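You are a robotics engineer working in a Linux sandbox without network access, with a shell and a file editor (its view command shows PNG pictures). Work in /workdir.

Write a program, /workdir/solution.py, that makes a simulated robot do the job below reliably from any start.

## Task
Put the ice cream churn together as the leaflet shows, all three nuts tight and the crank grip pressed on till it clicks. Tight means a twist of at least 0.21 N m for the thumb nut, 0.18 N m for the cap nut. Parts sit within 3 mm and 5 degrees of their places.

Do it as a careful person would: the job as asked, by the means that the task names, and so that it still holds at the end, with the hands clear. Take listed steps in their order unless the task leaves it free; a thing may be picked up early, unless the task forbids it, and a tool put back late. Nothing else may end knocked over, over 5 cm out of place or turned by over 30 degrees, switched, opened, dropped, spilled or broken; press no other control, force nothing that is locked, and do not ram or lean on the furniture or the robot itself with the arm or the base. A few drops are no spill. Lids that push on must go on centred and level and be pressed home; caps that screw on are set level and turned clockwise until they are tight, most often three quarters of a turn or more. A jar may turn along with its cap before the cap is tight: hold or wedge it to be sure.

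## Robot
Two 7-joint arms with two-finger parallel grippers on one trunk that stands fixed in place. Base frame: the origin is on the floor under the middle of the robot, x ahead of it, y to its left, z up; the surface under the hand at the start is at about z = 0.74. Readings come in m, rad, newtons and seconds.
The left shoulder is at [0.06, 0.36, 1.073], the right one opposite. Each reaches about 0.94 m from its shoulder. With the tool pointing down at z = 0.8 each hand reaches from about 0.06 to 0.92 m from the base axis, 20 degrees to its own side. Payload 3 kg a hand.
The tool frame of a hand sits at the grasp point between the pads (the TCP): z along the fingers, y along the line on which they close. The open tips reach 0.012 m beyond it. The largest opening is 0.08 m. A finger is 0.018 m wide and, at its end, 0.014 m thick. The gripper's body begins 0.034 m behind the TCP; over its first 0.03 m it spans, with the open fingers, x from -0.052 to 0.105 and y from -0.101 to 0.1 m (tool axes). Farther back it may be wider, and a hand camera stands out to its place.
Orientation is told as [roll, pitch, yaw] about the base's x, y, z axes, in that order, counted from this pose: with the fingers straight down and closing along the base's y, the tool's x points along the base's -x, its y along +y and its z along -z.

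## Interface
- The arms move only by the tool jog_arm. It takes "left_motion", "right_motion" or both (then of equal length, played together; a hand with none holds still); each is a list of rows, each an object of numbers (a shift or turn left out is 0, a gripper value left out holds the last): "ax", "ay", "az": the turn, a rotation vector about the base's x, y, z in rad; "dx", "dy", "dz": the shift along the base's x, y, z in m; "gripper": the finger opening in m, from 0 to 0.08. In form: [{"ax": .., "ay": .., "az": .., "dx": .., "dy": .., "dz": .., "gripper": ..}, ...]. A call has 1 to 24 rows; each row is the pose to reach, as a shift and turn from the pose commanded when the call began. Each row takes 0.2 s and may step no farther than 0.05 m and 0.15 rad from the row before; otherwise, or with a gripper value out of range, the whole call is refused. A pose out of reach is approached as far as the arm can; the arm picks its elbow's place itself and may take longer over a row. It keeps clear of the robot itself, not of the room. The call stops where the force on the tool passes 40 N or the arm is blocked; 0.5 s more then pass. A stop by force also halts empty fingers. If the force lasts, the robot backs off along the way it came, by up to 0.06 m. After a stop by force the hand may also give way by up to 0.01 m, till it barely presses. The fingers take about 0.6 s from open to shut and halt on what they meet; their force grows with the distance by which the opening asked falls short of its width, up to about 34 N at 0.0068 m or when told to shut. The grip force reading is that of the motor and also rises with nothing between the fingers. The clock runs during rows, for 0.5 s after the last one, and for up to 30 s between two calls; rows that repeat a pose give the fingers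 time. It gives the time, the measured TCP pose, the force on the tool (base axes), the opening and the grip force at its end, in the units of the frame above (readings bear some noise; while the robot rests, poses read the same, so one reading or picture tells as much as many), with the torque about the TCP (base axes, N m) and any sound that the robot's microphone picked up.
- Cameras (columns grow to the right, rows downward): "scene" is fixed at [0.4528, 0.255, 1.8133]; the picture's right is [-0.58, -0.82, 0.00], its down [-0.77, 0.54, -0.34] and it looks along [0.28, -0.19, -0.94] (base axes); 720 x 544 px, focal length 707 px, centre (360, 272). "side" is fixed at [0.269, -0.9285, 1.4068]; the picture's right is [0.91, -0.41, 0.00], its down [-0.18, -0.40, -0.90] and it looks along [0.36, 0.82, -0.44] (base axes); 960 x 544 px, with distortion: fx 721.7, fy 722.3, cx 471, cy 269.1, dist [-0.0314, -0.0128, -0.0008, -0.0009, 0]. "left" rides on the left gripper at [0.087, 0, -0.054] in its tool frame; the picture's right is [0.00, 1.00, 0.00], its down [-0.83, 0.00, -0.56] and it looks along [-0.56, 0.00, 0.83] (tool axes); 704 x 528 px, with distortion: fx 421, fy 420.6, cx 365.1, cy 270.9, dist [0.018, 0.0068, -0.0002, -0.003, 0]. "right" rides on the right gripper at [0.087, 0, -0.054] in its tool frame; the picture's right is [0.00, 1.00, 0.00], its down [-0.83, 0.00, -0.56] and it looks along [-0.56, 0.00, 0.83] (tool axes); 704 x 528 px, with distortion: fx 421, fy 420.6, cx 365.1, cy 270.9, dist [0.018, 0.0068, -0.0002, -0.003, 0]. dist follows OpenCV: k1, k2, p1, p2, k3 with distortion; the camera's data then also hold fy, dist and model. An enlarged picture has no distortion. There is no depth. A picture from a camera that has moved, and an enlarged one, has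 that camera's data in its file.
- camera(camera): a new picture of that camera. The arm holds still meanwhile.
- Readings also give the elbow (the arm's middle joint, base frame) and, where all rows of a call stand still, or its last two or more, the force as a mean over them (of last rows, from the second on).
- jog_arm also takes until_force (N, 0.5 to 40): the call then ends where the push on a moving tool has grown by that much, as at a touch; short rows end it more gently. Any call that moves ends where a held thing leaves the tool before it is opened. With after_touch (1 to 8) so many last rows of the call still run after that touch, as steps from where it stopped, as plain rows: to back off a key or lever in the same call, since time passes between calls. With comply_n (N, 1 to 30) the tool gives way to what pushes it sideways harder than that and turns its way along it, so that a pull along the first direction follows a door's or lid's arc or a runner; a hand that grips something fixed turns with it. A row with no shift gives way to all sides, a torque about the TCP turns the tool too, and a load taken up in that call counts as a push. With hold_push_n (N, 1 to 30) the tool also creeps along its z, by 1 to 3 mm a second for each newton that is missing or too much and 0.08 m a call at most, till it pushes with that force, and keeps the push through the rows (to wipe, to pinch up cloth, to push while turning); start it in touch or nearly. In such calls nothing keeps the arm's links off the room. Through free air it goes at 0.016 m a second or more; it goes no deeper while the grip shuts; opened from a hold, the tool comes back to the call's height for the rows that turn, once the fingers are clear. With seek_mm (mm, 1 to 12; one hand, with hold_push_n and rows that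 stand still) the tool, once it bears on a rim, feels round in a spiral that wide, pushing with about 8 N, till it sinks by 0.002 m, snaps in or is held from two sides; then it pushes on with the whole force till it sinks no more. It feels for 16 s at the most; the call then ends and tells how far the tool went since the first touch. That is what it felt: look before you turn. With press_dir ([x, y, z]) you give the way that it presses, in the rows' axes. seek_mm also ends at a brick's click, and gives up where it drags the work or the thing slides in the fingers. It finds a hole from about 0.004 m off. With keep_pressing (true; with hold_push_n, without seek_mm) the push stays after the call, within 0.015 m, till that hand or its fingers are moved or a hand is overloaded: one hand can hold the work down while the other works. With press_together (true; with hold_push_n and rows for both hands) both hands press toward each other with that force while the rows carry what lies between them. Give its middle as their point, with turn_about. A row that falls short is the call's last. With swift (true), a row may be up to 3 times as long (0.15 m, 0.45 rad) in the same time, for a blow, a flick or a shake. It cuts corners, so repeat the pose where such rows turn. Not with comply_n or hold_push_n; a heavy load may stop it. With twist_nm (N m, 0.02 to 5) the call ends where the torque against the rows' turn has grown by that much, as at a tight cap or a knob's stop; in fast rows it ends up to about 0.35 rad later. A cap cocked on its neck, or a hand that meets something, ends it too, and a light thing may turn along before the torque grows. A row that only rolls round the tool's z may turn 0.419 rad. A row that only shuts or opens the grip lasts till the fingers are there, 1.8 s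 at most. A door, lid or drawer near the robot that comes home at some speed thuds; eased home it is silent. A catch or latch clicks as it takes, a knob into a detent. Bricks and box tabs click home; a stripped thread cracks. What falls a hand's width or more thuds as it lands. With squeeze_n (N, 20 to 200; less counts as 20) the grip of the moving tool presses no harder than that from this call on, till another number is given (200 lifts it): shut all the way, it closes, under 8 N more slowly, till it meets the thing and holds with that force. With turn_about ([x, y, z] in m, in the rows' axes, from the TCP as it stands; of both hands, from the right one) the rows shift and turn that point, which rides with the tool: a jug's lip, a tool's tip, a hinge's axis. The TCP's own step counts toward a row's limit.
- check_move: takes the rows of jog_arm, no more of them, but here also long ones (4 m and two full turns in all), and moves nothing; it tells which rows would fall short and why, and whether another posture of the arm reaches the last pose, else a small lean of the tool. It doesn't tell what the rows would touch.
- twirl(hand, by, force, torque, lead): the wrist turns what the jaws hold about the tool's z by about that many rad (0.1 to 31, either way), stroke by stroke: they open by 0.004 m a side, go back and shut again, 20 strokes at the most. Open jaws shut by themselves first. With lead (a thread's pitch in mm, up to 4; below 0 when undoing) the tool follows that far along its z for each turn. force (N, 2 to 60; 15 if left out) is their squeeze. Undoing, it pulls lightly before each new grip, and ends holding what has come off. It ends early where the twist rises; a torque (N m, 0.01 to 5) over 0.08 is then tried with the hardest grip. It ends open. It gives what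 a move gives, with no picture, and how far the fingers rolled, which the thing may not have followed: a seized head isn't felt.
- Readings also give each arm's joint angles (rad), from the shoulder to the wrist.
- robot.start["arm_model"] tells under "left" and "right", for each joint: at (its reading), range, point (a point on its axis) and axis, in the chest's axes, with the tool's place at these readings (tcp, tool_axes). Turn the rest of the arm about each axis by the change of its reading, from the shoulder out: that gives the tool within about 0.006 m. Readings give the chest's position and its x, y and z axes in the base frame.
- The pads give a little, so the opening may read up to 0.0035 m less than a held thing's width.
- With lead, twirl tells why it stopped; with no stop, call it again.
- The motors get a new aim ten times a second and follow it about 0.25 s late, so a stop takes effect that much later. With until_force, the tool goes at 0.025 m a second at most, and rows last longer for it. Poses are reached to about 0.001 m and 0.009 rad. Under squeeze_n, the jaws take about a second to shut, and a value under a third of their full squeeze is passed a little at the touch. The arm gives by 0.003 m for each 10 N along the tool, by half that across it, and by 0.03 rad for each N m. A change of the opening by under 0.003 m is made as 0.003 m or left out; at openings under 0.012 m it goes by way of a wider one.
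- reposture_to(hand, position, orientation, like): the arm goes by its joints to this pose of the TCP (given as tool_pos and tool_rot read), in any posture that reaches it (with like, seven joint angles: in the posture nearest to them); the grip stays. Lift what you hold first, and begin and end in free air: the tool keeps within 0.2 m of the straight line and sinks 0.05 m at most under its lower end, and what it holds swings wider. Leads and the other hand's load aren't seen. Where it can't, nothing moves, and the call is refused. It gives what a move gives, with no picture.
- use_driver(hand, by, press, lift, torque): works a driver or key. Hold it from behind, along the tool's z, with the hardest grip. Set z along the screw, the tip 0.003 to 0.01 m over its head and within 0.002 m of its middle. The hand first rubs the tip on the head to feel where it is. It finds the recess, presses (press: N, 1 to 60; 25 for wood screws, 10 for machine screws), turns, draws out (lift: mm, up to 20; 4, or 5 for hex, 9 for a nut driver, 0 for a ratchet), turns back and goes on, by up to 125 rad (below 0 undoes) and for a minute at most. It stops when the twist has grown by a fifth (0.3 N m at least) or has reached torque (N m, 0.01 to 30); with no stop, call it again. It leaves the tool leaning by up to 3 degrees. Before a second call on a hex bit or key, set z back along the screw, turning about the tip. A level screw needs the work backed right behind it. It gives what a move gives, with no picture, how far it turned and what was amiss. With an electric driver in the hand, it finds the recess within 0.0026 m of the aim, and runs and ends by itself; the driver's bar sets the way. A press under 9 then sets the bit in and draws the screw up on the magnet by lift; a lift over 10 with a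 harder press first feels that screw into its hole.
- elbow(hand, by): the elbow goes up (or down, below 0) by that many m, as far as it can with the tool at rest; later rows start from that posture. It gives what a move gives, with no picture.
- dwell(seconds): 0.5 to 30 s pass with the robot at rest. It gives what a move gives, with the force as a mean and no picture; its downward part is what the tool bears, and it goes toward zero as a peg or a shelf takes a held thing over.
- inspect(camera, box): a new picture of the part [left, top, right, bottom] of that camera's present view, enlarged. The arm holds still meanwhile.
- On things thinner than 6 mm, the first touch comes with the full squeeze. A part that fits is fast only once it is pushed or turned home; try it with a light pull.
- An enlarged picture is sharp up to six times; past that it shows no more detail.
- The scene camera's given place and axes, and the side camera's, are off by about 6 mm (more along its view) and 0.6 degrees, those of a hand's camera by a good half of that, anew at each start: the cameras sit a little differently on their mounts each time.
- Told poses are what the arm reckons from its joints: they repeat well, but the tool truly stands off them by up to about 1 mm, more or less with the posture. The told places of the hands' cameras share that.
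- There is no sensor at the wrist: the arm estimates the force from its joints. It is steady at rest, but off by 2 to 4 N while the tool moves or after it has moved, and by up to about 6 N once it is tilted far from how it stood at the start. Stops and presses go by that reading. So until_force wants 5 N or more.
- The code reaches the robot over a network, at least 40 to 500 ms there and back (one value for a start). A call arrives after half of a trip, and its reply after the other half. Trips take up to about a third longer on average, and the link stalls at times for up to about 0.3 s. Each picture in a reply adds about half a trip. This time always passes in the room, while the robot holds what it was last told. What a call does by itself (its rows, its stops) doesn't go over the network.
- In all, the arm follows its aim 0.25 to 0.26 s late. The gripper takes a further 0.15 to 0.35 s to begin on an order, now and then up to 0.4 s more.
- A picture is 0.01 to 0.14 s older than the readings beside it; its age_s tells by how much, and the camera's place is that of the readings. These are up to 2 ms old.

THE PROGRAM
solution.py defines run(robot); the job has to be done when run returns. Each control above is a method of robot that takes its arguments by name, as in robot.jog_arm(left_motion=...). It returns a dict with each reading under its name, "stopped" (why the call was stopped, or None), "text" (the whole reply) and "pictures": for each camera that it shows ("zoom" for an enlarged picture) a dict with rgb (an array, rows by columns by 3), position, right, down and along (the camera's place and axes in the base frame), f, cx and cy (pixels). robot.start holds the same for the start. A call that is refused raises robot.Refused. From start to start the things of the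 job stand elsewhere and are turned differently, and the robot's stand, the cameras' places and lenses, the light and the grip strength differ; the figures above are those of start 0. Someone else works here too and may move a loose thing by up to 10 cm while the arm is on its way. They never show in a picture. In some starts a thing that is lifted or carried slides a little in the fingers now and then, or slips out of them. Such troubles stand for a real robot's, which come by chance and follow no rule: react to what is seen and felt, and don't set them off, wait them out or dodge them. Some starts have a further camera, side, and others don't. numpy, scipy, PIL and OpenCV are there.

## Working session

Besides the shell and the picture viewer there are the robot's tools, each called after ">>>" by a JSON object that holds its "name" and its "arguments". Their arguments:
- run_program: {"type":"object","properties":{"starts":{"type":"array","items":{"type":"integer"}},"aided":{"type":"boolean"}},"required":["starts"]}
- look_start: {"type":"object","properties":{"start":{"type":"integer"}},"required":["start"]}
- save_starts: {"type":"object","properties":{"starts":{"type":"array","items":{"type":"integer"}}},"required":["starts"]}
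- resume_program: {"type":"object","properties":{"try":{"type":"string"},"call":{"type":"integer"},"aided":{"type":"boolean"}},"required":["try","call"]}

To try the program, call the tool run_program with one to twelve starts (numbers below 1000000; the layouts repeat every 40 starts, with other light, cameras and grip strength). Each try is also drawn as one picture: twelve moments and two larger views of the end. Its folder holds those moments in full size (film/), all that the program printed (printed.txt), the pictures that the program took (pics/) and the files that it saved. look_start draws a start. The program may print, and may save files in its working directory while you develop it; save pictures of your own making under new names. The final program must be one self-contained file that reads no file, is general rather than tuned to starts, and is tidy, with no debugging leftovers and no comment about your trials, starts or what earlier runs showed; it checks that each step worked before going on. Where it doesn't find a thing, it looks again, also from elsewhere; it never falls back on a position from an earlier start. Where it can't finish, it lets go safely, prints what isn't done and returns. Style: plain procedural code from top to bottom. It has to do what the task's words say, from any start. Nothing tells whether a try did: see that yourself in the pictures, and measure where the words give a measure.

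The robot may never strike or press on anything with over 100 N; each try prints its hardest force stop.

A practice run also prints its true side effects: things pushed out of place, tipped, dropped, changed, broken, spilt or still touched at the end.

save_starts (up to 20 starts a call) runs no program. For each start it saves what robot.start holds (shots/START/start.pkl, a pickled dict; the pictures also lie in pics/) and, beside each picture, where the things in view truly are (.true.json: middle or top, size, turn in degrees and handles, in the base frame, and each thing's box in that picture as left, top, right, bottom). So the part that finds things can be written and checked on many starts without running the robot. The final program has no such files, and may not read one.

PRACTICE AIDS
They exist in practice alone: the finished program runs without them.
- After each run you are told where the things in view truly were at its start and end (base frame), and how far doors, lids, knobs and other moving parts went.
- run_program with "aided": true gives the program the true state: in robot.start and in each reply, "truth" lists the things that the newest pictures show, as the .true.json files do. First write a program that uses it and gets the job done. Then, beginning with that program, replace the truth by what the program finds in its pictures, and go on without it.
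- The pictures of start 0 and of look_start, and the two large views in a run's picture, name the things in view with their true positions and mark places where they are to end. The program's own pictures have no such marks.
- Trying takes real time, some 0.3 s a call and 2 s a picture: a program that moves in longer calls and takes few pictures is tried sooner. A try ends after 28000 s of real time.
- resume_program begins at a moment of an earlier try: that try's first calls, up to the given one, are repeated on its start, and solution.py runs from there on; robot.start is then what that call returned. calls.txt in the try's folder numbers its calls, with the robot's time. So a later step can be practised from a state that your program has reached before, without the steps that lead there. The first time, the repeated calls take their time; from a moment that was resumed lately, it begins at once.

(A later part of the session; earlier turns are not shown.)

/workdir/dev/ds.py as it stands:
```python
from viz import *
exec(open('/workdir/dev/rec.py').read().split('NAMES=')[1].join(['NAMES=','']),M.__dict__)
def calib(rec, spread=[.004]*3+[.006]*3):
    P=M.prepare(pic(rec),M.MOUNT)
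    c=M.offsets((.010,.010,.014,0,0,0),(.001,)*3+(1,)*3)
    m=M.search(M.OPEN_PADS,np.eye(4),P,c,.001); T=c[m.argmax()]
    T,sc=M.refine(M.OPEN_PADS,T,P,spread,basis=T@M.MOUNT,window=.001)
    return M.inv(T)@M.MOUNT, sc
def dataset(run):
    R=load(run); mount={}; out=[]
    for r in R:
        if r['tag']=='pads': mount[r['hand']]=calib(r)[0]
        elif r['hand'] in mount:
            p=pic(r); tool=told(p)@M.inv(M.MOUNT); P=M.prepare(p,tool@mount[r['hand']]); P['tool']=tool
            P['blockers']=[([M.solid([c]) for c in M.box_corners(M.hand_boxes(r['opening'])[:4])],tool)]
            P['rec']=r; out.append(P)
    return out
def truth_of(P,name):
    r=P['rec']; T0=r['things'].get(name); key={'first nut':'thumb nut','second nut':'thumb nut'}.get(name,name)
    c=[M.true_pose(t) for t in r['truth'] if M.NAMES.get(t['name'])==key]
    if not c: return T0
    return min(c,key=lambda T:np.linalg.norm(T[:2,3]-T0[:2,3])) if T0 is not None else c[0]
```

>>> {"name": "run_program", "arguments": {"starts": [12,4,11,1,2,5], "aided": true}}

```text
start 12: the program ran to its end; ended at 1450 s after 430 calls; force stops 0; side effects: none; picture: runs/022_start12/film.png
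truly, at the start (base frame, m): churn tub middle [0.735, 0.16, 0.821], turned -87.0 degrees; churn canister middle [0.624, 0.347, 0.79], turned -103.0 degrees; dasher middle [0.776, 0.338, 0.82], turned -102.0 degrees; canister lid middle [0.754, 0.47, 0.753], turned -69.0 degrees; churn bridge middle [0.678, -0.051, 0.746], turned -1.0 degrees; churn crank middle [0.799, -0.174, 0.758], turned -93.0 degrees; thumb nut middle [0.607, -0.108, 0.747], turned -92.0 degrees; thumb nut middle [0.636, -0.196, 0.747], turned -74.0 degrees; cap nut middle [0.711, -0.116, 0.75], turned -96.0 degrees; crank grip middle [0.699, -0.185, 0.763], turned -114.0 degrees; dasher stand middle [0.776, 0.338, 0.751], turned -102.0 degrees
truly, at the end (base frame, m): churn tub middle [0.732, 0.159, 0.821], turned -90.0 degrees; churn canister middle [0.733, 0.158, 0.804], turned -166.0 degrees; dasher middle [0.733, 0.158, 0.834], turned -97.0 degrees; canister lid middle [0.733, 0.158, 0.86], turned -87.0 degrees; churn bridge middle [0.733, 0.158, 0.882], turned -90.0 degrees; churn crank middle [0.706, 0.158, 0.908], turned -180.0 degrees; thumb nut middle [0.732, 0.063, 0.895], turned -121.0 degrees; thumb nut middle [0.732, 0.255, 0.895], turned -109.0 degrees; cap nut middle [0.732, 0.158, 0.911], turned 147.0 degrees; crank grip middle [0.677, 0.158, 0.923], turned 173.0 degrees; dasher stand middle [0.776, 0.338, 0.751], turned -102.0 degrees; jar lid middle [0.676, -0.705, 0.76], turned -90.0 degrees
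 0.4 -1.0)
397 t1396 track bridge 0.78 [732.0 158.6 876.0 y-90.3 t0.0] off=(-1.0 1.0 -0.0)  ERR(-1.0 0.6 -0.0) -0.3
398 t1396 crank crank 0.75 [732.0 158.8 889.1 y-168.0 t2.0]  ERR(0.6 1.4 0.1) -0.0
406 t1411 slide grip [678.1 146.2 901.0 y-60.6 t0.3] short=-0.0010 force=(0.5 0.4 0.8)  ERR(1.1 0.2 -45.0)
412 t1423 press 14 (679.0 145.6 959.8) (-1.1 0.6 14.0) 
  [text] 413 heard: snap
413 t1426 press 22 (678.6 144.9 958.4) (-2.2 0.2 21.1) 
417 t1430 confirm grip 0.74 [678.2 146.5 900.0 y-60.4 t0.0] off=(0.9 0.0 0.0)  ERR(0.2 0.5 -0.0)
417 t1430 == set the crank square 
419 t1434 track bridge 0.72 [731.6 157.8 876.0 y-89.8 t0.0] off=(-0.3 -0.9 -0.0)  ERR(-1.4 -0.2 -0.0) 0.2
420 t1434 crank crank 0.76 [731.5 159.0 889.1 y-166.7 t0.8]  ERR(0.2 1.1 0.1) 0.3
420 t1434 square -13.21 
428 t1446 track bridge 0.71 [731.3 158.3 876.0 y-89.9 t0.0] off=(-0.3 0.5 -0.0)  ERR(-1.7 0.3 -0.0) 0.1
429 t1446 crank crank 0.80 [731.4 159.6 889.1 y-179.8 t0.6]  ERR(-0.6 1.6 0.1) 0.2
429 t1446 square -0.22

start 4: the program ran to its end; ended at 1109 s after 360 calls; force stops 0; side effects: none; picture: runs/022_start4/film.png
truly, at the start (base frame, m): churn tub middle [0.787, 0.162, 0.821], turned -83.0 degrees; churn canister middle [0.597, 0.256, 0.79], turned -87.0 degrees; dasher middle [0.858, 0.353, 0.82], turned -112.0 degrees; canister lid middle [0.626, 0.411, 0.753], turned -120.0 degrees; churn bridge middle [0.841, -0.016, 0.746], turned -11.0 degrees; churn crank middle [0.846, -0.152, 0.758], turned -97.0 degrees; thumb nut middle [0.687, -0.03, 0.747], turned -72.0 degrees; thumb nut middle [0.676, -0.089, 0.747], turned -100.0 degrees; cap nut middle [0.636, 0.01, 0.75], turned -71.0 degrees; crank grip middle [0.772, -0.208, 0.763], turned -81.0 degrees
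truly, at the end (base frame, m): churn tub middle [0.787, 0.225, 0.821], turned -80.0 degrees; churn canister middle [0.787, 0.225, 0.804], turned -142.0 degrees; dasher middle [0.787, 0.225, 0.834], turned -87.0 degrees; canister lid middle [0.788, 0.225, 0.86], turned -128.0 degrees; churn bridge middle [0.787, 0.225, 0.882], turned -80.0 degrees; churn crank middle [0.761, 0.22, 0.908], turned -169.0 degrees; thumb nut middle [0.771, 0.32, 0.895], turned -96.0 degrees; thumb nut middle [0.803, 0.13, 0.895], turned -112.0 degrees; cap nut middle [0.786, 0.225, 0.911], turned -58.0 degrees; crank grip middle [0.732, 0.214, 0.923], turned -133.0 degrees; jar lid middle [0.676, -0.705, 0.76], turned -90.0 degrees
=(-0.0 0.2 1.6) turn=(7.3 -25.4 0.2)  ERR(0.1 -1.5 -0.8)
331 t1062 track bridge 0.76 [786.2 222.8 876.0 y99.4 t0.0] off=(-1.3 -0.8 -0.0)  ERR(-0.8 -2.2 0.0) -0.6
332 t1062 crank crank 0.69 [786.2 223.5 888.4 y-165.6 t0.6]  ERR(0.0 -0.8 -0.6) 0.4
337 t1075 slide grip [733.2 210.0 900.4 y-50.0 t0.1] short=-0.0016 force=(3.5 -1.8 4.1)  ERR(-0.8 -0.0 -45.6)
  [text] 343 heard: snap
343 t1087 press 14 (733.8 208.6 957.9) (0.4 -2.3 12.6) 
347 t1091 confirm grip 0.75 [732.9 209.4 900.0 y-50.1 t0.0] off=(0.1 -0.1 -0.0)  ERR(-0.1 -0.6 0.0)
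347 t1091 == set the crank square 
349 t1094 track bridge 0.74 [786.2 221.9 876.0 y99.8 t0.0] off=(-0.1 -0.9 -0.0)  ERR(-0.8 -3.1 0.0) -0.2
350 t1094 crank crank 0.78 [786.4 222.9 888.5 y-165.9 t0.2]  ERR(0.3 -1.8 -0.5) -0.9
350 t1094 square -3.77 
358 t1105 track bridge 0.69 [785.5 224.2 876.0 y99.9 t0.0] off=(-0.7 2.3 -0.0)  ERR(-1.5 -0.8 0.0) -0.1
359 t1105 crank crank 0.65 [786.7 223.8 888.5 y-169.1 t1.3]  ERR(0.2 -1.1 -0.5) -0.1
359 t1105 square -0.60

start 11: the program ran to its end; ended at 95 s after 53 calls; force stops 0; side effects: none; picture: runs/022_start11/film.png
truly, at the start (base frame, m): churn tub middle [0.795, 0.133, 0.821], turned -86.0 degrees; churn canister middle [0.617, 0.29, 0.79], turned -67.0 degrees; dasher middle [0.813, 0.342, 0.82], turned -51.0 degrees; canister lid middle [0.794, 0.484, 0.753], turned -104.0 degrees; churn bridge middle [0.731, -0.038, 0.746], turned -2.0 degrees; churn crank middle [0.826, -0.124, 0.758], turned -96.0 degrees; thumb nut middle [0.622, -0.114, 0.747], turned -85.0 degrees; thumb nut middle [0.641, -0.183, 0.747], turned -106.0 degrees; cap nut middle [0.735, -0.106, 0.75], turned -100.0 degrees; crank grip middle [0.692, -0.194, 0.763], turned -60.0 degrees; dasher stand middle [0.813, 0.342, 0.751], turned -51.0 degrees
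truly, at the end (base frame, m): churn tub middle [0.771, 0.143, 0.821], turned -92.0 degrees; churn canister middle [0.772, 0.143, 0.804], turned -130.0 degrees; dasher middle [0.768, 0.145, 0.834], turned -87.0 degrees; canister lid middle [0.794, 0.484, 0.753], turned -104.0 degrees; churn bridge middle [0.731, -0.038, 0.746], turned -2.0 degrees; churn crank middle [0.826, -0.124, 0.758], turned -96.0 degrees; thumb nut middle [0.622, -0.114, 0.747], turned -85.0 degrees; thumb nut middle [0.641, -0.183, 0.747], turned -106.0 degrees; cap nut middle [0.735, -0.106, 0.75], turned -100.0 degrees; crank grip middle [0.692, -0.194, 0.763], turned -60.0 degrees; dasher stand middle [0.813, 0.342, 0.751], turned -51.0 degrees; churn leaflet middle [1.098, 0.098, 0.873], turned -84.0 degrees; jar lid middle [0.676, -0.705, 0.76], turned -90.0 degrees
 t0.0] off=(-0.9 2.7 0.0)  ERR(-0.5 1.5 0.0) -0.6
48 t84   near first nut 0.64 [621.2 -111.3 740.0 y63.6 t0.0] off=(-0.7 -0.3 -0.0)  ERR(-0.8 2.7 -0.0) -1.4
51 t90 pick dasher 0.0137 [812.9 341.4 744.0 y128.8 t0.0] hand=left cost=-0.12 lean=0.0000 x=0.0000  ERR(-0.1 -0.6 -0.0) -0.2
  [stop] 53 stopped in row 14 (left hand): the held thing left the tool; the commanded pose is now the measured one
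  [text] 53 heard: thud
53 t95 LOST dasher 0.0000 
Traceback (most recent call last):
  File "solution.py", line 1429, in run
    note('== '+title); step()
                       ~~~~^^
  File "solution.py", line 1133, in seat_dasher
    seat = hold_over("dasher", seats_at(0, 0.018, EITHER_WAY), 0.115)
  File "solution.py", line 1026, in hold_over
    carry("left", shifted(place, dz=height))
    ~~~~~^^^^^^^^^^^^^^^^^^^^^^^^^^^^^^^^^^^
  File "solution.py", line 990, in carry
    raise RuntimeError("the %s slipped out of the fingers" % name)
RuntimeError: the dasher slipped out of the fingers

start 1: the program ran to its end; ended at 222 s after 108 calls; force stops 0; side effects: none; picture: runs/022_start1/film.png
truly, at the start (base frame, m): churn tub middle [0.785, 0.153, 0.821], turned -96.0 degrees; churn canister middle [0.61, 0.302, 0.79], turned -75.0 degrees; dasher middle [0.77, 0.354, 0.82], turned -107.0 degrees; canister lid middle [0.839, 0.51, 0.753], turned -117.0 degrees; churn bridge middle [0.679, -0.014, 0.746], turned -10.0 degrees; churn crank middle [0.855, -0.095, 0.758], turned -100.0 degrees; thumb nut middle [0.628, -0.116, 0.747], turned -108.0 degrees; thumb nut middle [0.681, -0.15, 0.747], turned -93.0 degrees; cap nut middle [0.733, -0.127, 0.75], turned -83.0 degrees; crank grip middle [0.822, -0.208, 0.763], turned -80.0 degrees; dasher stand middle [0.77, 0.354, 0.751], turned -107.0 degrees
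truly, at the end (base frame, m): churn tub middle [0.785, 0.153, 0.821], turned -96.0 degrees; churn canister middle [0.786, 0.153, 0.804], turned -82.0 degrees; dasher middle [0.786, 0.153, 0.834], turned -97.0 degrees; canister lid middle [0.786, 0.153, 0.859], turned -168.0 degrees; churn bridge middle [0.679, -0.016, 0.746], turned -6.0 degrees; churn crank middle [0.855, -0.095, 0.758], turned -100.0 degrees; thumb nut middle [0.628, -0.116, 0.747], turned -108.0 degrees; thumb nut middle [0.681, -0.15, 0.747], turned -93.0 degrees; cap nut middle [0.733, -0.127, 0.75], turned -83.0 degrees; crank grip middle [0.822, -0.208, 0.763], turned -80.0 degrees; dasher stand middle [0.77, 0.354, 0.751], turned -107.0 degrees; churn leaflet middle [1.061, 0.278, 0.873], turned -100.0 degrees; jar lid middle [0.676, -0.705, 0.76], turned -90.0 degrees
9 -115.7 740.0 y-17.6 t0.0] off=(-0.2 -3.6 -0.0)  ERR(-0.1 0.3 -0.0) 0.4
100 t202   near cap nut 0.63 [732.2 -126.4 740.0 y67.5 t0.0] off=(3.8 -0.2 -0.0)  ERR(-0.8 0.6 -0.0) 0.5
106 t215 pick bridge 0.0319 [675.6 -13.3 740.0 y170.4 t0.0] hand=left cost=0.0902 lean=0.0000 x=0.0100  ERR(-3.4 0.7 -0.0) 0.4
  [stop] 107 stopped in row 5 (left hand): the held thing left the tool; the commanded pose is now the measured one
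108 t222 LOST bridge 0.0000 
Traceback (most recent call last):
  File "solution.py", line 1429, in run
    note('== '+title); step()
                       ~~~~^^
  File "solution.py", line 1170, in seat_bridge
    seat = hold_over("bridge", seats_at(0, 0.136, EITHER_WAY), 0.052)
  File "solution.py", line 1026, in hold_over
    carry("left", shifted(place, dz=height))
    ~~~~~^^^^^^^^^^^^^^^^^^^^^^^^^^^^^^^^^^^
  File "solution.py", line 990, in carry
    raise RuntimeError("the %s slipped out of the fingers" % name)
RuntimeError: the bridge slipped out of the fingers

start 2: the program ran to its end; ended at 473 s after 187 calls; force stops 0; side effects: none; picture: runs/022_start2/film.png
truly, at the start (base frame, m): churn tub middle [0.763, 0.146, 0.821], turned -92.0 degrees; churn canister middle [0.612, 0.369, 0.79], turned -80.0 degrees; dasher middle [0.755, 0.318, 0.82], turned -98.0 degrees; canister lid middle [0.756, 0.498, 0.753], turned -105.0 degrees; churn bridge middle [0.716, -0.014, 0.746], turned -1.0 degrees; churn crank middle [0.818, -0.101, 0.758], turned -96.0 degrees; thumb nut middle [0.578, -0.064, 0.747], turned -103.0 degrees; thumb nut middle [0.687, -0.139, 0.747], turned -87.0 degrees; cap nut middle [0.754, -0.109, 0.75], turned -101.0 degrees; crank grip middle [0.814, -0.204, 0.763], turned -95.0 degrees; dasher stand middle [0.755, 0.318, 0.751], turned -98.0 degrees
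truly, at the end (base frame, m): churn tub middle [0.762, 0.146, 0.821], turned -92.0 degrees; churn canister middle [0.762, 0.145, 0.804], turned -143.0 degrees; dasher middle [0.763, 0.145, 0.834], turned -92.0 degrees; canister lid middle [0.763, 0.145, 0.859], turned -123.0 degrees; churn bridge middle [0.762, 0.145, 0.882], turned -92.0 degrees; churn crank middle [0.818, -0.101, 0.758], turned -96.0 degrees; thumb nut middle [0.758, 0.05, 0.895], turned -127.0 degrees; thumb nut middle [0.661, -0.118, 0.747], turned -87.0 degrees; cap nut middle [0.754, -0.109, 0.75], turned -101.0 degrees; crank grip middle [0.814, -0.204, 0.763], turned -95.0 degrees; dasher stand middle [0.755, 0.318, 0.751], turned -98.0 degrees; churn leaflet middle [1.014, 0.098, 0.873], turned -103.0 degrees; jar lid middle [0.676, -0.705, 0.76], turned -90.0 degrees
.6 740.0 y2.3 t0.0] hand=left cost=0.0017 lean=0.0000 x=0.0000  ERR(0.3 0.4 -0.0) -0.7
  [stop] 185 stopped in row 5 (left hand): the held thing left the tool; the commanded pose is now the measured one
187 t473 LOST second nut 0.0000 
Traceback (most recent call last):
  File "solution.py", line 1429, in run
    note('== '+title); step()
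                       ~~~~^^
  File "solution.py", line 1365, in <lambda>
    ("tighten the second thumb nut", lambda: seat_thumb_nut("second nut", -STUD_X)),
                                             ~~~~~~~~~~~~~~^^^^^^^^^^^^^^^^^^^^^^^
  File "solution.py", line 1210, in seat_thumb_nut
    seat = hold_over(name, seats_at(x, 0.148, ANY_TURN), 0.034)
  File "solution.py", line 1026, in hold_over
    carry("left", shifted(place, dz=height))
    ~~~~~^^^^^^^^^^^^^^^^^^^^^^^^^^^^^^^^^^^
  File "solution.py", line 990, in carry
    raise RuntimeError("the %s slipped out of the fingers" % name)
RuntimeError: the second nut slipped out of the fingers

start 5: the program ran to its end; ended at 206 s after 130 calls; force stops 0; side effects: ch can is still touched; picture: runs/022_start5/film.png
truly, at the start (base frame, m): churn tub middle [0.787, 0.154, 0.821], turned -88.0 degrees; churn canister middle [0.617, 0.241, 0.79], turned -94.0 degrees; dasher middle [0.792, 0.333, 0.82], turned -105.0 degrees; canister lid middle [0.658, 0.441, 0.753], turned -58.0 degrees; churn bridge middle [0.698, -0.029, 0.746], turned -2.0 degrees; churn crank middle [0.855, -0.113, 0.758], turned -102.0 degrees; thumb nut middle [0.672, -0.099, 0.747], turned -73.0 degrees; thumb nut middle [0.598, -0.128, 0.747], turned -106.0 degrees; cap nut middle [0.756, -0.147, 0.75], turned -97.0 degrees; crank grip middle [0.766, -0.211, 0.763], turned -69.0 degrees; dasher stand middle [0.792, 0.333, 0.751], turned -105.0 degrees
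truly, at the end (base frame, m): churn tub middle [0.777, 0.152, 0.821], turned -92.0 degrees; churn canister middle [0.769, 0.152, 0.838], turned -160.0 degrees; dasher middle [0.792, 0.333, 0.82], turned -105.0 degrees; canister lid middle [0.658, 0.441, 0.753], turned -58.0 degrees; churn bridge middle [0.698, -0.029, 0.746], turned -2.0 degrees; churn crank middle [0.855, -0.113, 0.758], turned -102.0 degrees; thumb nut middle [0.672, -0.099, 0.747], turned -73.0 degrees; thumb nut middle [0.598, -0.128, 0.747], turned -106.0 degrees; cap nut middle [0.756, -0.147, 0.75], turned -97.0 degrees; crank grip middle [0.766, -0.211, 0.763], turned -69.0 degrees; dasher stand middle [0.792, 0.333, 0.751], turned -105.0 degrees; churn leaflet middle [1.001, 0.236, 0.873], turned -93.0 degrees; jar lid middle [0.676, -0.705, 0.76], turned -90.0 degrees
1.0)  ERR(14.9 5.8 -55.7)
102 t167 slide canister [778.6 152.3 767.7 y-63.1 t0.4] short=0.0137 force=(-1.3 1.5 -1.5)  ERR(13.6 6.3 -55.3)
108 t175 slide canister [776.8 152.8 769.2 y-62.6 t0.3] short=0.0151 force=(0.4 2.1 -2.6)  ERR(11.8 6.8 -53.8)
114 t183 slide canister [775.5 152.5 769.6 y-62.8 t0.1] short=0.0156 force=(-0.3 2.2 -0.4)  ERR(10.5 6.5 -53.4)
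118 t190 slide canister [775.3 150.9 770.0 y-62.9 t0.2] short=0.0159 force=(-0.6 1.5 -3.4)  ERR(10.3 4.9 -53.0)
124 t198 slide canister [775.7 148.9 770.0 y-62.9 t0.3] short=0.0163 force=(-2.0 0.2 -3.3)  ERR(10.7 2.9 -53.0)
128 t204 slide canister [777.6 149.6 769.7 y-62.9 t0.2] short=0.0156 force=(0.8 0.5 -4.1)  ERR(12.6 3.6 -53.3)
Traceback (most recent call last):
  File "solution.py", line 1429, in run
    note('== '+title); step()
                       ~~~~^^
  File "solution.py", line 1127, in seat_canister
    raise RuntimeError("the canister does not go into its ring")
RuntimeError: the canister does not go into its ring
```

```bash
cd /workdir; dev/pr 022_start12 170 | grep -v 'near\|find'
```

```text
/workdir/runs/022_start12
0 t0 == place the tub 
3 t5 calibrate left 0.71 
7 t17 close tub 0.52 [735.9 160.1 740.0 y-86.7 t0.0] off=(0.8 -2.1 0.0)  ERR(0.9 0.1 0.0) 0.3
8 t17 plan tub tub 0.0000 [735.9 160.1 740.0 y-86.7 t0.0] shift=(0.0 0.0 0.0)  ERR(0.9 0.1 0.0) 0.3
8 t17 == seat the canister 
10 t23 close canister 0.89 [623.8 347.1 740.0 y0.0 t0.0] off=(1.7 -1.2 -0.0)  ERR(-0.2 0.1 -0.0)
17 t33 pick canister 0.0041 [623.8 347.1 740.0 y0.0 t0.0] hand=left cost=-0.35 lean=0.0000 x=0.0000  ERR(-0.2 0.1 -0.0)
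20 t39   narrow/wide 0.75 0.64 (0.5 -0.8 0.2) 
20 t39 held canister 0.75 [734.6 160.3 858.9 y-56.7 t0.7] off=(-0.6 -0.9 -0.7) turn=(6.5 10.3 2.8)  ERR(-0.4 1.3 -0.1)
21 t39 track tub 0.60 [735.5 160.1 740.0 y-87.3 t0.0] off=(-0.4 0.1 0.0)  ERR(0.5 0.1 0.0) -0.3
30 t60 slide canister [735.4 159.7 754.2 y-57.5 t0.2] short=0.0002 force=(-0.9 -0.9 -1.8)  ERR(0.4 0.7 -104.8)
33 t63 confirm canister 0.85 [735.7 159.6 754.0 y-57.3 t0.0] off=(0.2 -0.5 -0.0)  ERR(-0.3 0.6 -0.0)
33 t63 == seat the dasher 
35 t66 close dasher 0.67 [775.8 339.0 744.0 y78.2 t0.0] off=(0.5 0.4 -0.0)  ERR(-0.2 1.0 -0.0) 0.2
39 t72 pick dasher 0.0136 [775.8 339.0 744.0 y78.2 t0.0] hand=left cost=-0.35 lean=0.0000 x=0.0000  ERR(-0.2 1.0 -0.0) 0.2
42 t78   narrow/wide 0.61 0.61 (0.0 -0.0 -0.0) 
42 t78 held dasher 0.61 [737.5 158.3 873.9 y92.6 t0.7] off=(-0.2 -0.1 -0.6) turn=(-2.2 -12.4 -2.9)  ERR(0.5 0.3 0.9) 0.6
43 t78 track tub 0.56 [736.9 161.7 740.0 y-86.9 t0.0] off=(1.4 1.5 0.0)  ERR(1.9 1.7 0.0) 0.1
52 t100 slide dasher [737.6 160.9 758.5 y93.3 t0.3] short=0.0005 force=(1.5 -0.1 -0.1)  ERR(0.6 2.9 -114.5) 1.3
55 t103 shaft dasher 0.75 [737.1 161.2 758.0 y93.5 t4.3] off=(-8.6 -6.1 -0.4)  ERR(5.1 4.2 2.0) 0.5
55 t103 == press on the lid 
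57 t107 close lid 0.71 [754.2 470.8 740.0 y-0.0 t0.0] off=(0.6 0.2 -0.0)  ERR(0.2 0.8 -0.0)
64 t116 pick lid 0.0313 [754.2 470.8 740.0 y-0.0 t0.0] hand=left cost=-0.47 lean=0.0000 x=0.0000  ERR(0.2 0.8 -0.0)
67 t123   narrow/wide 0.64 0.64 (0.0 0.0 0.0) 
67 t123 held lid 0.64 [737.3 161.0 927.2 y-12.3 t0.6] off=(-0.9 -0.1 0.2) turn=(-9.1 3.2 -0.2)  ERR(0.3 0.0 0.2)
68 t123 track tub 0.60 [735.8 161.6 740.0 y-87.4 t0.0] off=(-1.1 -0.1 0.0)  ERR(0.8 1.6 0.0) -0.4
75 t136 slide lid [728.1 155.8 869.4 y-12.3 t0.4] short=-0.0061 force=(0.2 1.2 -0.5)  ERR(-8.9 -5.2 -57.6)
79 t142 lid down lid [736.5 160.9 849.7 y-12.3 t0.1] short=0.0022  ERR(-0.5 -0.1 -77.3)
88 t156 press 28 (737.4 160.9 884.6) (-8.3 1.8 27.9) 
92 t160 confirm lid 0.63 [736.7 161.8 847.5 y-12.4 t0.0] off=(0.7 0.7 -0.0)  ERR(-0.3 1.8 0.5)
92 t160 == lay on the bridge 
94 t164 close bridge 0.78 [675.2 -49.9 740.0 y-0.9 t0.0] off=(-1.0 -1.2 -0.0)  ERR(-2.8 1.1 -0.0) 0.1
97 t167 close bridge 0.81 [675.8 -49.9 740.0 y-0.9 t0.0] off=(0.6 0.1 -0.0)  ERR(-2.2 1.1 -0.0) 0.1
104 t176 pick bridge 0.0319 [675.8 -49.9 740.0 y-0.9 t0.0] hand=left cost=-0.0412 lean=0.0000 x=-0.0100  ERR(-2.2 1.1 -0.0) 0.1
107 t183   narrow/wide 0.78 0.78 (0.0 -0.0 -0.2) 
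107 t183 held bridge 0.78 [735.5 161.7 927.2 y-87.5 t1.0] off=(-0.0 -0.1 1.0) turn=(1.5 12.6 -0.6)  ERR(-0.5 2.7 -0.8) 0.5
108 t183 track tub 0.59 [735.8 161.1 740.0 y-86.6 t0.0] off=(0.0 -0.5 -0.0)  ERR(-0.2 1.1 0.0) 0.4
117 t199 slide bridge [735.6 161.8 874.9 y-86.5 t0.1] short=-0.0011 force=(0.9 1.6 1.1)  ERR(-0.4 2.8 -53.1) 1.5
120 t202 confirm bridge 0.62 [735.9 160.1 876.0 y-86.5 t0.0] off=(0.0 -1.0 -0.0)  ERR(-0.1 1.1 -0.0) 0.5
120 t202 == tighten the first thumb nut 
122 t206 close first nut 0.89 [607.2 -106.8 740.0 y-2.1 t0.0] off=(-0.2 0.1 -0.0)  ERR(0.2 1.2 0.0) -0.1
126 t213 pick first nut 0.0278 [607.2 -106.8 740.0 y-2.1 t0.0] hand=left cost=-0.45 lean=0.0000 x=0.0000  ERR(0.2 1.2 0.0) -0.1
129 t219   narrow/wide 0.84 0.84 (0.0 0.0 0.0) 
129 t219 held first nut 0.84 [741.3 64.6 921.9 y-11.4 t1.0] off=(-0.5 -0.0 -0.3) turn=(7.5 18.4 -0.2)  ERR(0.3 0.6 -0.1) -0.4
130 t219 track bridge 0.77 [735.7 159.8 876.0 y-86.9 t0.0] off=(-0.2 -0.3 -0.0)  ERR(-0.3 0.8 -0.0) 0.1
131 t219 stud first nut 0.83 (740.8 64.4 740.1) off=(0.1 -0.5 0.1) 
135 t227 slide first nut [740.6 64.2 894.2 y-11.9 t0.1] short=0.0002 force=(0.0 -0.3 1.5)  ERR(-0.4 0.2 -27.8) -0.9
136 t290 twirl first nut (740.1 63.7 908.2) None 
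137 t352 twirl first nut (739.6 63.5 905.8) None 
138 t417 twirl first nut (739.6 63.6 905.3) None 
139 t487 twirl first nut (735.4 62.7 905.4) None 
  [stop] 140 the twist at the wrist rose to the torque asked for
140 t546 twirl first nut (734.9 62.5 905.9) the twist at the wrist rose to the torque asked for 
158 t568 twist 0.0700 0.47 0.12 steps=14 
160 t570 confirm first nut 0.80 [734.6 62.4 888.0 y-29.9 t0.0] off=(-0.4 -0.0 0.0)  ERR(0.6 0.4 0.0) 1.1
160 t570 == tighten the second thumb nut 
160 t570 plan move second nut 0.87 right [620.0 -160.0 740.0 y17.0 t0.0]  ERR(-16.0 36.0 0.0) 1.0
163 t578 calibrate right 0.74 
165 t582 close second nut 0.90 [636.3 -196.5 740.0 y16.3 t0.0] off=(0.4 -3.5 -0.0)  ERR(0.3 -0.5 -0.0) 0.3
169 t589 pick second nut 0.0278 [636.3 -196.5 740.0 y16.3 t0.0] hand=right cost=-0.0387 lean=0.15 x=0.0000  ERR(0.3 -0.5 -0.0) 0.3
172 t592   narrow/wide 0.80 0.80 (0.0 0.0 0.0) 
172 t592 held second nut 0.80 [620.2 -159.5 759.9 y17.1 t0.4] off=(0.1 0.1 0.6) turn=(3.8 -4.2 -0.8)  ERR(0.2 -0.5 -0.1) 0.1
181 t610 close second nut 0.90 [620.5 -158.9 740.0 y17.1 t0.0] off=(0.5 1.2 0.0)  ERR(0.5 0.1 0.0) 0.1
188 t619 pick second nut 0.0278 [620.5 -158.9 740.0 y17.1 t0.0] hand=left cost=-0.26 lean=0.0000 x=0.0000  ERR(0.5 0.1 0.0) 0.1
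192 t627   narrow/wide 0.80 0.80 (0.0 0.0 0.0) 
192 t627 held second nut 0.80 [730.6 257.0 921.4 y3.0 t1.4] off=(-0.5 -0.0 0.2) turn=(5.1 23.5 -0.1)  ERR(-0.4 1.0 0.4) -0.0
193 t627 track bridge 0.62 [734.5 158.3 876.0 y-89.3 t0.0] off=(-1.2 -1.5 -0.0)  ERR(0.5 1.3 -0.0) 0.7
194 t627 stud second nut 0.86 (733.3 254.6 740.1) off=(-0.3 -0.7 0.1) 
201 t638 slide second nut [733.5 254.9 894.3 y0.3 t0.1] short=0.0003 force=(0.8 0.6 -0.4)  ERR(2.5 -1.1 -27.7) -2.7
202 t702 twirl second nut (733.1 255.5 908.0) None 
203 t763 twirl second nut (732.8 255.7 906.2) None 
204 t831 twirl second nut (732.9 255.5 905.8) None 
  [stop] 205 the twist at the wrist rose to the torque asked for
205 t900 twirl second nut (732.0 255.1 905.4) the twist at the wrist rose to the torque asked for 
239 t937 twist 0.0600 0.31 0.11 steps=30 
  [stop] 240 the twist at the wrist rose to the torque asked for
240 t965 twirl second nut (733.2 255.5 906.3) the twist at the wrist rose to the torque asked for 
245 t973 twist 0.0400 0.49 0.10 steps=1 
247 t974 confirm second nut 0.81 [732.5 256.0 888.0 y-18.6 t0.0] off=(-0.5 0.6 0.0)  ERR(-0.5 1.0 0.0) 1.4
247 t974 == put on the crank 
247 t974 plan move crank 2.78 right [660.0 -100.0 740.0 y146.3 t0.0]  ERR(-140.4 48.0 0.0) -120.7
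251 t985 close crank 0.86 [800.7 -149.4 740.0 y-93.3 t0.0] off=(5.7 1.7 -0.0)  ERR(0.4 -1.4 -0.0) -0.3
255 t992 pick crank 0.0078 [800.7 -149.4 740.0 y-93.3 t0.0] hand=right cost=1.44 lean=0.0000 x=0.0547  ERR(0.4 -1.4 -0.0) -0.3
259 t999   narrow/wide 0.71 0.66 (0.3 -0.0 1.4) 
259 t999 held crank 0.71 [660.6 -99.8 760.3 y146.1 t1.3] off=(-0.4 -0.1 0.7) turn=(-12.1 -19.2 1.6)  ERR(-0.5 -2.0 0.3) -1.9
268 t1019 close crank 0.80 [661.4 -98.9 740.0 y147.5 t0.0] off=(0.2 0.9 -0.0)  ERR(0.5 0.2 -0.0) 0.5
275 t1028 pick crank 0.0270 [661.4 -98.9 740.0 y147.5 t0.0] hand=left cost=-0.0382 lean=0.0000 x=0.0000  ERR(0.5 0.2 -0.0) 0.5
278 t1034   narrow/wide 0.75 0.75 (0.2 -0.0 0.4) 
278 t1034 held crank 0.75 [734.8 159.1 931.3 y-179.8 t0.9] off=(-0.0 -0.0 1.0) turn=(-0.1 15.7 -0.8)  ERR(-0.2 1.1 -0.7) 0.2
279 t1034 track bridge 0.57 [733.4 159.6 876.0 y-90.2 t0.0] off=(-1.1 1.3 -0.0)  ERR(0.4 0.6 -0.0) -0.2
280 t1034 shaft dasher 0.76 [733.6 160.1 758.0 y88.9 t0.5] off=(-1.1 -0.7 -0.0)  ERR(1.6 1.1 0.0) -0.1
287 t1048 slide crank [732.7 159.6 889.0 y178.8 t0.3] short=-0.0005 force=(-0.8 0.6 1.2)  ERR(-2.3 1.6 -43.0) -1.2
292 t1054 crank crank 0.75 [732.0 159.1 889.9 y-164.5 t9.0]  ERR(2.0 0.9 8.9) -0.5
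292 t1054 == tighten the cap nut 
292 t1054 plan move cap nut 0.99 right [680.0 -100.0 740.0 y-45.4 t0.0]  ERR(-31.0 16.0 0.0) 20.6
297 t1068 close cap nut 0.86 [710.9 -116.7 740.0 y-5.3 t0.0] off=(0.1 -1.5 0.0)  ERR(-0.1 -0.7 0.0) 0.7
304 t1077 pick cap nut 0.0264 [710.9 -116.7 740.0 y-5.3 t0.0] hand=right cost=-0.0672 lean=0.15 x=0.0000  ERR(-0.1 -0.7 0.0) 0.7
307 t1082   narrow/wide 0.76 0.76 (0.1 0.4 -0.2) 
307 t1082 held cap nut 0.76 [680.8 -100.1 759.5 y-45.1 t0.2] off=(0.0 0.0 0.0) turn=(0.6 3.8 -0.2)  ERR(0.8 -1.1 0.5) -0.1
315 t1099 close cap nut 0.83 [679.8 -98.1 740.0 y-45.6 t0.0] off=(-0.1 1.4 0.0)  ERR(0.8 0.9 0.0) 0.4
322 t1108 pick cap nut 0.0264 [679.8 -98.1 740.0 y-45.6 t0.0] hand=left cost=-0.0851 lean=0.0000 x=0.0000  ERR(0.8 0.9 0.0) 0.4
325 t1114   narrow/wide 0.69 0.66 (-0.3 0.4 0.1) 
325 t1114 held cap nut 0.69 [733.5 161.1 931.2 y-60.4 t0.6] off=(-0.2 -0.1 -0.3) turn=(-6.4 -3.1 0.2)  ERR(0.5 1.1 0.2) 0.6
326 t1114 track bridge 0.72 [732.9 157.6 876.0 y-90.2 t0.0] off=(-0.5 -2.0 -0.0)  ERR(-0.1 -1.4 -0.0) -0.2
327 t1114 shaft dasher 0.85 [733.1 158.1 758.0 y89.0 t0.7] off=(0.0 2.2 -0.0)  ERR(1.1 -0.9 -0.0) -17.0
331 t1123 slide cap nut [732.5 160.0 907.3 y-60.4 t0.0] short=0.0003 force=(0.2 -0.5 0.1)  ERR(-0.5 -0.0 -23.7) 0.6
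340 t1203 twirl cap nut (731.7 159.9 922.4) None 
341 t1264 twirl cap nut (732.4 158.2 919.9) None 
  [stop] 342 the twist at the wrist rose to the torque asked for
342 t1309 twirl cap nut (732.8 157.3 919.3) the twist at the wrist rose to the torque asked for 
356 t1325 twist 0.0200 0.37 0.0600 steps=10 
362 t1337 confirm cap nut 0.47 [731.1 159.2 901.0 y-12.7 t0.0] off=(-1.6 2.0 -0.0)  ERR(-0.9 2.2 1.0) -21.7
364 t1339 crank crank 0.82 [732.0 158.1 889.7 y-168.3 t0.8]  ERR(0.5 0.7 0.7) -0.3
364 t1339 == press on the grip 
364 t1339 plan move grip 0.49 right [640.0 -140.0 740.0 y-0.0 t0.0]  ERR(-59.0 45.0 0.0)
367 t1349 close grip 0.83 [699.7 -185.8 740.0 y0.0 t0.0] off=(0.6 -2.4 -0.0)  ERR(0.7 -0.8 -0.0)
374 t1357 pick grip 0.0241 [699.7 -185.8 740.0 y0.0 t0.0] hand=right cost=-0.28 lean=0.0000 x=0.0000  ERR(0.7 -0.8 -0.0)
377 t1361   narrow/wide 0.73 0.73 (-0.0 0.0 0.0) 
377 t1361 held grip 0.73 [640.9 -140.1 758.6 y-0.1 t1.2] off=(0.2 -0.1 1.4) turn=(-1.8 -16.3 -0.2)  ERR(0.9 -0.1 -1.4)
386 t1379 close grip 0.82 [640.1 -138.5 740.0 y0.1 t0.0] off=(-0.2 1.5 0.0)  ERR(0.1 0.5 0.0)
393 t1390 pick grip 0.0238 [640.1 -138.5 740.0 y0.1 t0.0] hand=left cost=-0.21 lean=0.0000 x=0.0000  ERR(0.1 0.5 0.0)
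396 t1396   narrow/wide 0.64 0.64 (-0.0 0.0 -0.0) 
396 t1396 held grip 0.64 [677.4 146.4 945.0 y-60.3 t1.4] off=(0.1 0.0 0.4) turn=(7.5 -19.1 0.1)  ERR(0.4 0.4 -1.0)
397 t1396 track bridge 0.78 [732.0 158.6 876.0 y-90.3 t0.0] off=(-1.0 1.0 -0.0)  ERR(-1.0 0.6 -0.0) -0.3
398 t1396 crank crank 0.75 [732.0 158.8 889.1 y-168.0 t2.0]  ERR(0.6 1.4 0.1) -0.0
406 t1411 slide grip [678.1 146.2 901.0 y-60.6 t0.3] short=-0.0010 force=(0.5 0.4 0.8)  ERR(1.1 0.2 -45.0)
412 t1423 press 14 (679.0 145.6 959.8) (-1.1 0.6 14.0) 
  [text] 413 heard: snap
413 t1426 press 22 (678.6 144.9 958.4) (-2.2 0.2 21.1) 
417 t1430 confirm grip 0.74 [678.2 146.5 900.0 y-60.4 t0.0] off=(0.9 0.0 0.0)  ERR(0.2 0.5 -0.0)
417 t1430 == set the crank square 
419 t1434 track bridge 0.72 [731.6 157.8 876.0 y-89.8 t0.0] off=(-0.3 -0.9 -0.0)  ERR(-1.4 -0.2 -0.0) 0.2
420 t1434 crank crank 0.76 [731.5 159.0 889.1 y-166.7 t0.8]  ERR(0.2 1.1 0.1) 0.3
420 t1434 square -13.21 
428 t1446 track bridge 0.71 [731.3 158.3 876.0 y-89.9 t0.0] off=(-0.3 0.5 -0.0)  ERR(-1.7 0.3 -0.0) 0.1
429 t1446 crank crank 0.80 [731.4 159.6 889.1 y-179.8 t0.6]  ERR(-0.6 1.6 0.1) 0.2
429 t1446 square -0.22 
```

```bash
cd /workdir; dev/pr 022_start5 190 | grep -v 'near\|find' | head -24
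```

```text
/workdir/runs/022_start5
0 t0 == place the tub 
3 t5 calibrate left 0.72 
7 t18 close tub 0.49 [787.4 154.6 740.0 y-88.0 t0.0] off=(-2.9 1.4 -0.0)  ERR(0.4 0.6 0.0) 0.0
8 t18 plan tub tub 1.05 [777.4 154.6 740.0 y-88.0 t0.0] shift=(-10.0 0.0 0.0)  ERR(-9.6 0.6 0.0) 0.0
10 t26 close tub 0.56 [786.1 151.4 740.0 y-86.2 t0.0] off=(-1.3 -3.2 0.0)  ERR(-0.9 -2.6 0.0) 1.8
17 t36 pick tub 0.0118 [786.1 151.4 740.0 y-86.2 t0.0] hand=left cost=0.23 lean=0.0000 x=0.0000  ERR(-0.9 -2.6 0.0) 1.8
22 t46 close tub 0.51 [777.8 152.5 740.0 y-92.1 t0.0] off=(-1.4 -1.8 -0.0)  ERR(0.8 0.5 -0.0) -0.1
23 t46 plan tub tub 0.11 [777.8 152.5 740.0 y-92.1 t0.0] shift=(0.0 0.0 0.0)  ERR(0.8 0.5 -0.0) -0.1
23 t46 == seat the canister 
25 t52 close canister 0.87 [617.5 241.1 740.0 y0.0 t0.0] off=(-0.6 0.4 -0.0)  ERR(0.5 0.1 -0.0)
32 t62 pick canister 0.0040 [617.5 241.1 740.0 y0.0 t0.0] hand=left cost=-0.34 lean=0.0000 x=0.0000  ERR(0.5 0.1 -0.0)
35 t69   narrow/wide 0.27 0.42 (7.7 -14.2 -14.7) 
35 t69 held canister 0.42 [783.9 140.5 844.0 y-62.0 t8.1] off=(-0.2 -0.2 16.4) turn=(0.5 -137.2 0.8)  ERR(18.9 -5.5 21.0)
36 t69 track tub 0.61 [777.4 151.1 740.0 y-92.9 t0.0] off=(-0.4 -1.3 0.0)  ERR(0.4 -0.9 0.0) -0.9
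43 t85 slide canister [777.8 151.6 771.1 y-62.6 t0.1] short=0.0171 force=(-0.2 1.1 -2.5)  ERR(12.8 5.6 -51.9)
49 t93 slide canister [777.3 150.3 771.1 y-62.9 t0.2] short=0.0172 force=(-0.6 0.2 -3.3)  ERR(12.3 4.3 -51.9)
54 t100 slide canister [778.3 151.0 770.1 y-62.9 t0.2] short=0.0162 force=(-0.5 -0.2 -3.8)  ERR(13.3 5.0 -52.9)
60 t108 slide canister [777.8 152.5 769.6 y-62.9 t0.3] short=0.0158 force=(0.8 1.8 -3.9)  ERR(12.8 6.5 -53.4)
64 t114 slide canister [777.9 152.2 769.8 y-63.0 t0.2] short=0.0157 force=(0.7 1.6 -2.6)  ERR(12.9 6.2 -53.2)
70 t122 slide canister [776.7 151.3 769.9 y-62.9 t0.3] short=0.0160 force=(-0.1 1.1 -2.5)  ERR(11.7 5.3 -53.1)
76 t130 slide canister [777.1 150.2 769.9 y-62.8 t0.1] short=0.0159 force=(-0.4 2.3 -1.2)  ERR(12.1 4.2 -53.1)
80 t136 slide canister [779.1 149.2 769.5 y-62.8 t0.1] short=0.0155 force=(0.1 1.8 -2.5)  ERR(14.1 3.2 -53.5)
84 t143 slide canister [779.7 150.3 769.4 y-62.8 t0.1] short=0.0154 force=(0.4 2.4 -1.1)  ERR(14.7 4.3 -53.6)
```

View /workdir/runs/022_start12/film.png

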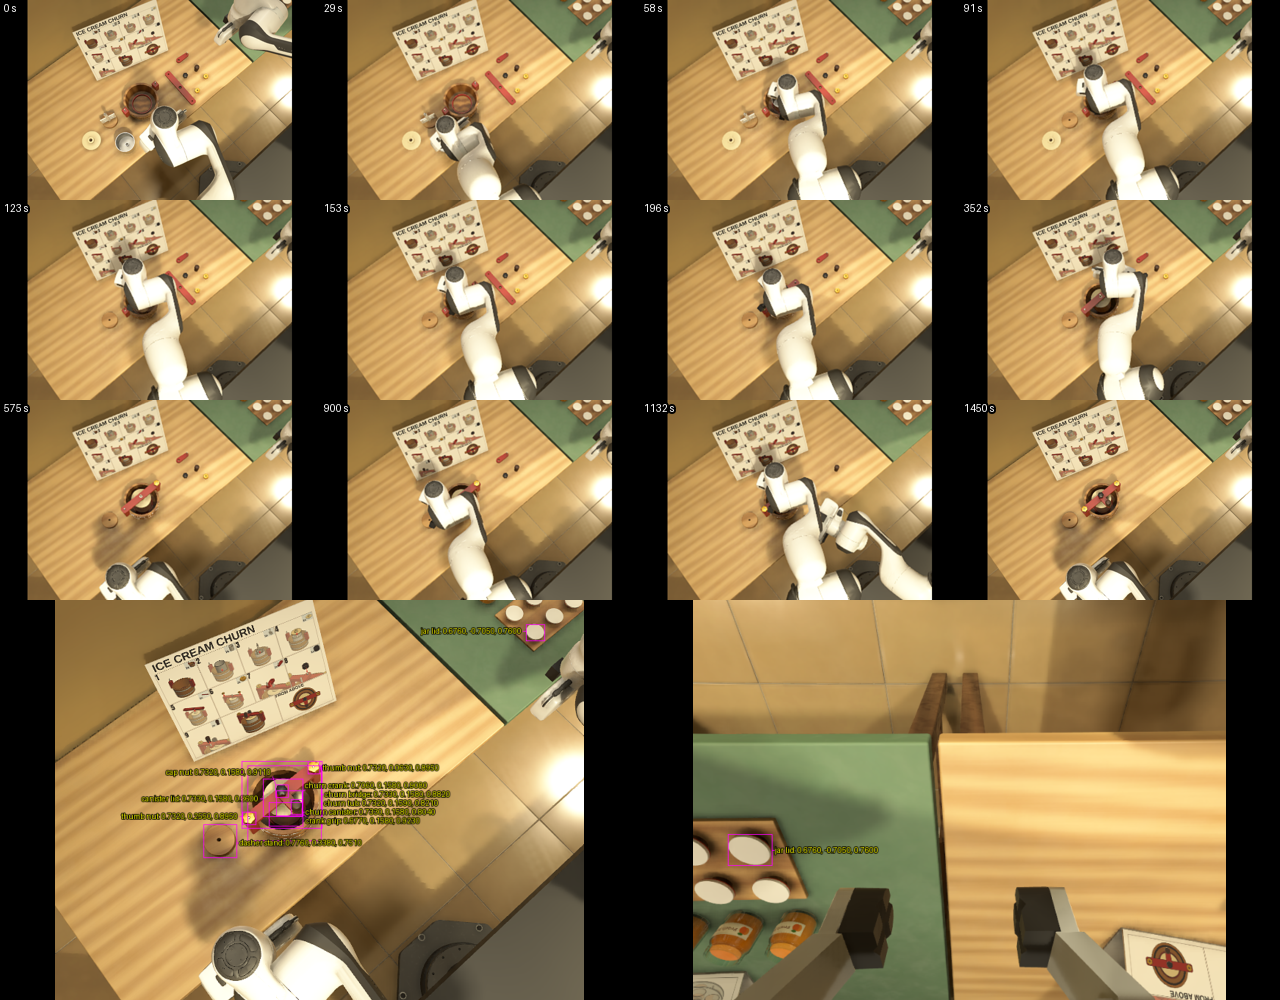

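```bash
cd /workdir; ls -la --time-style=full-iso runs/022_start12 runs/022_start11 | head -30; python3 dev/ov.py 2 600 022_start5 25 35 36 022_start12 20; tail -3 runs/022_start11/calls.txt | cut -c1-400;  tail -3 runs/022_start1/calls.txt | cut -c1-400; tail -4 runs/022_start2/calls.txt | cut -c1-400; dev/pr 022_start2 170 | grep -v 'near\|find' | grep 'held\|pick\|close'
```

```text
runs/022_start11:
total 1348
drwxr-xr-x  4 agent agent    4096 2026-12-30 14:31:04.206252627 +0000 .
drwxr-xr-x 46 agent agent    4096 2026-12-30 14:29:08.122247731 +0000 ..
-rw-r--r--  1 agent agent     940 1970-01-01 00:00:00.000000000 +0000 calls.txt
drwxr-xr-x  2 agent agent    4096 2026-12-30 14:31:04.194252626 +0000 film
-rw-r--r--  1 agent agent 1219629 1970-01-01 00:00:00.000000000 +0000 film.png
-rw-r--r--  1 agent agent   59041 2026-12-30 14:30:57.799995925 +0000 log.pkl
drwxr-xr-x  2 agent agent    4096 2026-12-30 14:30:48.031985099 +0000 pics
-rw-r--r--  1 agent agent    5144 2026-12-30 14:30:57.799995925 +0000 printed.txt
-rw-r--r--  1 agent agent   66494 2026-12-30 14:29:08.127000851 +0000 solution.py

runs/022_start12:
total 1772
drwxr-xr-x  4 agent agent    4096 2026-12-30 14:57:48.770320305 +0000 .
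drwxr-xr-x 46 agent agent    4096 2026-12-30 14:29:08.122247731 +0000 ..
-rw-r--r--  1 agent agent    8590 1970-01-01 00:00:00.000000000 +0000 calls.txt
drwxr-xr-x  2 agent agent    4096 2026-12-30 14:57:48.638320299 +0000 film
-rw-r--r--  1 agent agent 1391293 1970-01-01 00:00:00.000000000 +0000 film.png
-rw-r--r--  1 agent agent  303165 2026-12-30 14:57:22.878319212 +0000 log.pkl
drwxr-xr-x  2 agent agent    4096 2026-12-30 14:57:21.091571533 +0000 pics
-rw-r--r--  1 agent agent   15732 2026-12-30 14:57:22.878319212 +0000 printed.txt
-rw-r--r--  1 agent agent   66494 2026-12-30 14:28:58.450962580 +0000 solution.py
51 90.0 s jog_arm
52 91.6 s jog_arm
53 95.0 s jog_arm
106 214.7 s jog_arm
107 216.7 s jog_arm
108 221.6 s jog_arm
184 466.3 s jog_arm
185 467.8 s jog_arm
186 472.4 s jog_arm
187 473.4 s jog_arm
7 t17 close tub 0.50 [764.0 146.7 740.0 y-92.4 t0.0] off=(0.4 1.9 0.0)  ERR(1.0 0.7 0.0) -0.4
10 t23 close canister 0.87 [613.1 368.5 740.0 y-0.0 t0.0] off=(0.5 0.4 -0.0)  ERR(1.1 -0.5 -0.0)
14 t30 pick canister 0.0039 [613.1 368.5 740.0 y-0.0 t0.0] hand=left cost=-0.36 lean=0.0000 x=0.0000  ERR(1.1 -0.5 -0.0)
17 t36 held canister 0.80 [763.1 145.2 859.3 y-62.0 t0.6] off=(-0.1 -1.1 -0.6) turn=(5.0 -4.4 0.7)  ERR(0.1 -0.8 1.3)
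32 t62 close dasher 0.72 [754.7 317.2 744.0 y81.6 t0.0] off=(-1.0 -1.0 -0.0)  ERR(-0.3 -0.8 -0.0) -0.4
39 t70 pick dasher 0.0136 [754.7 317.2 744.0 y81.6 t0.0] hand=left cost=-0.46 lean=0.0000 x=0.0000  ERR(-0.3 -0.8 -0.0) -0.4
42 t76 held dasher 0.64 [765.3 143.4 873.0 y88.0 t0.5] off=(-0.1 -0.0 0.1) turn=(-2.0 -5.5 1.0)  ERR(1.3 -0.6 -0.0) -0.0
57 t105 close lid 0.71 [755.6 497.4 740.0 y0.0 t0.0] off=(-1.1 0.7 -0.0)  ERR(-0.4 -0.6 -0.0)
64 t114 pick lid 0.0312 [755.6 497.4 740.0 y0.0 t0.0] hand=left cost=-0.46 lean=0.0000 x=0.0000  ERR(-0.4 -0.6 -0.0)
68 t121 held lid 0.68 [763.0 144.4 927.2 y-17.2 t0.4] off=(-0.5 -0.0 0.6) turn=(-3.5 -1.6 -0.0)  ERR(-0.0 -0.6 0.2)
100 t168 close bridge 0.73 [715.8 -14.5 740.0 y179.0 t0.0] off=(2.8 -0.9 -0.0)  ERR(-0.2 -0.5 -0.0) 0.0
107 t176 pick bridge 0.0318 [715.8 -14.5 740.0 y179.0 t0.0] hand=left cost=1.46 lean=0.0000 x=0.0600  ERR(-0.2 -0.5 -0.0) 0.0
111 t183 held bridge 0.82 [764.1 145.1 925.9 y88.1 t0.6] off=(-0.4 -0.0 1.5) turn=(1.1 14.8 0.7)  ERR(-0.9 -0.9 -1.1) 0.1
125 t206 close first nut 0.87 [577.5 -64.2 740.0 y46.6 t0.0] off=(-0.5 -0.1 -0.0)  ERR(-0.5 -0.2 0.0) -0.4
132 t215 pick first nut 0.0275 [577.5 -64.2 740.0 y46.6 t0.0] hand=left cost=-0.28 lean=0.0000 x=0.0000  ERR(-0.5 -0.2 0.0) -0.4
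135 t220 held first nut 0.80 [761.1 48.9 922.5 y44.3 t0.5] off=(-0.3 0.1 -0.7) turn=(4.0 10.9 0.1)  ERR(0.1 -0.1 0.5) 0.3
159 t428 close second nut 0.90 [687.2 -138.4 740.0 y2.3 t0.0] off=(1.8 -0.5 0.0)  ERR(0.2 0.6 0.0) -0.7
166 t438 pick second nut 0.0276 [687.2 -138.4 740.0 y2.3 t0.0] hand=right cost=-0.28 lean=0.0000 x=0.0000  ERR(0.2 0.6 0.0) -0.7
169 t441 held second nut 0.84 [660.2 -120.8 761.0 y2.4 t1.9] off=(-0.4 0.2 -0.6) turn=(13.9 27.8 0.2)  ERR(0.2 0.2 1.0) 0.4
177 t457 close second nut 0.88 [660.3 -120.6 740.0 y2.3 t0.0] off=(-0.0 -1.0 -0.0)  ERR(0.3 0.4 -0.0) -0.7
184 t466 pick second nut 0.0276 [660.3 -120.6 740.0 y2.3 t0.0] hand=left cost=0.0017 lean=0.0000 x=0.0000  ERR(0.3 0.4 -0.0) -0.7
  [stop] 185 stopped in row 5 (left hand): the held thing left the tool; the commanded pose is now the measured one
```

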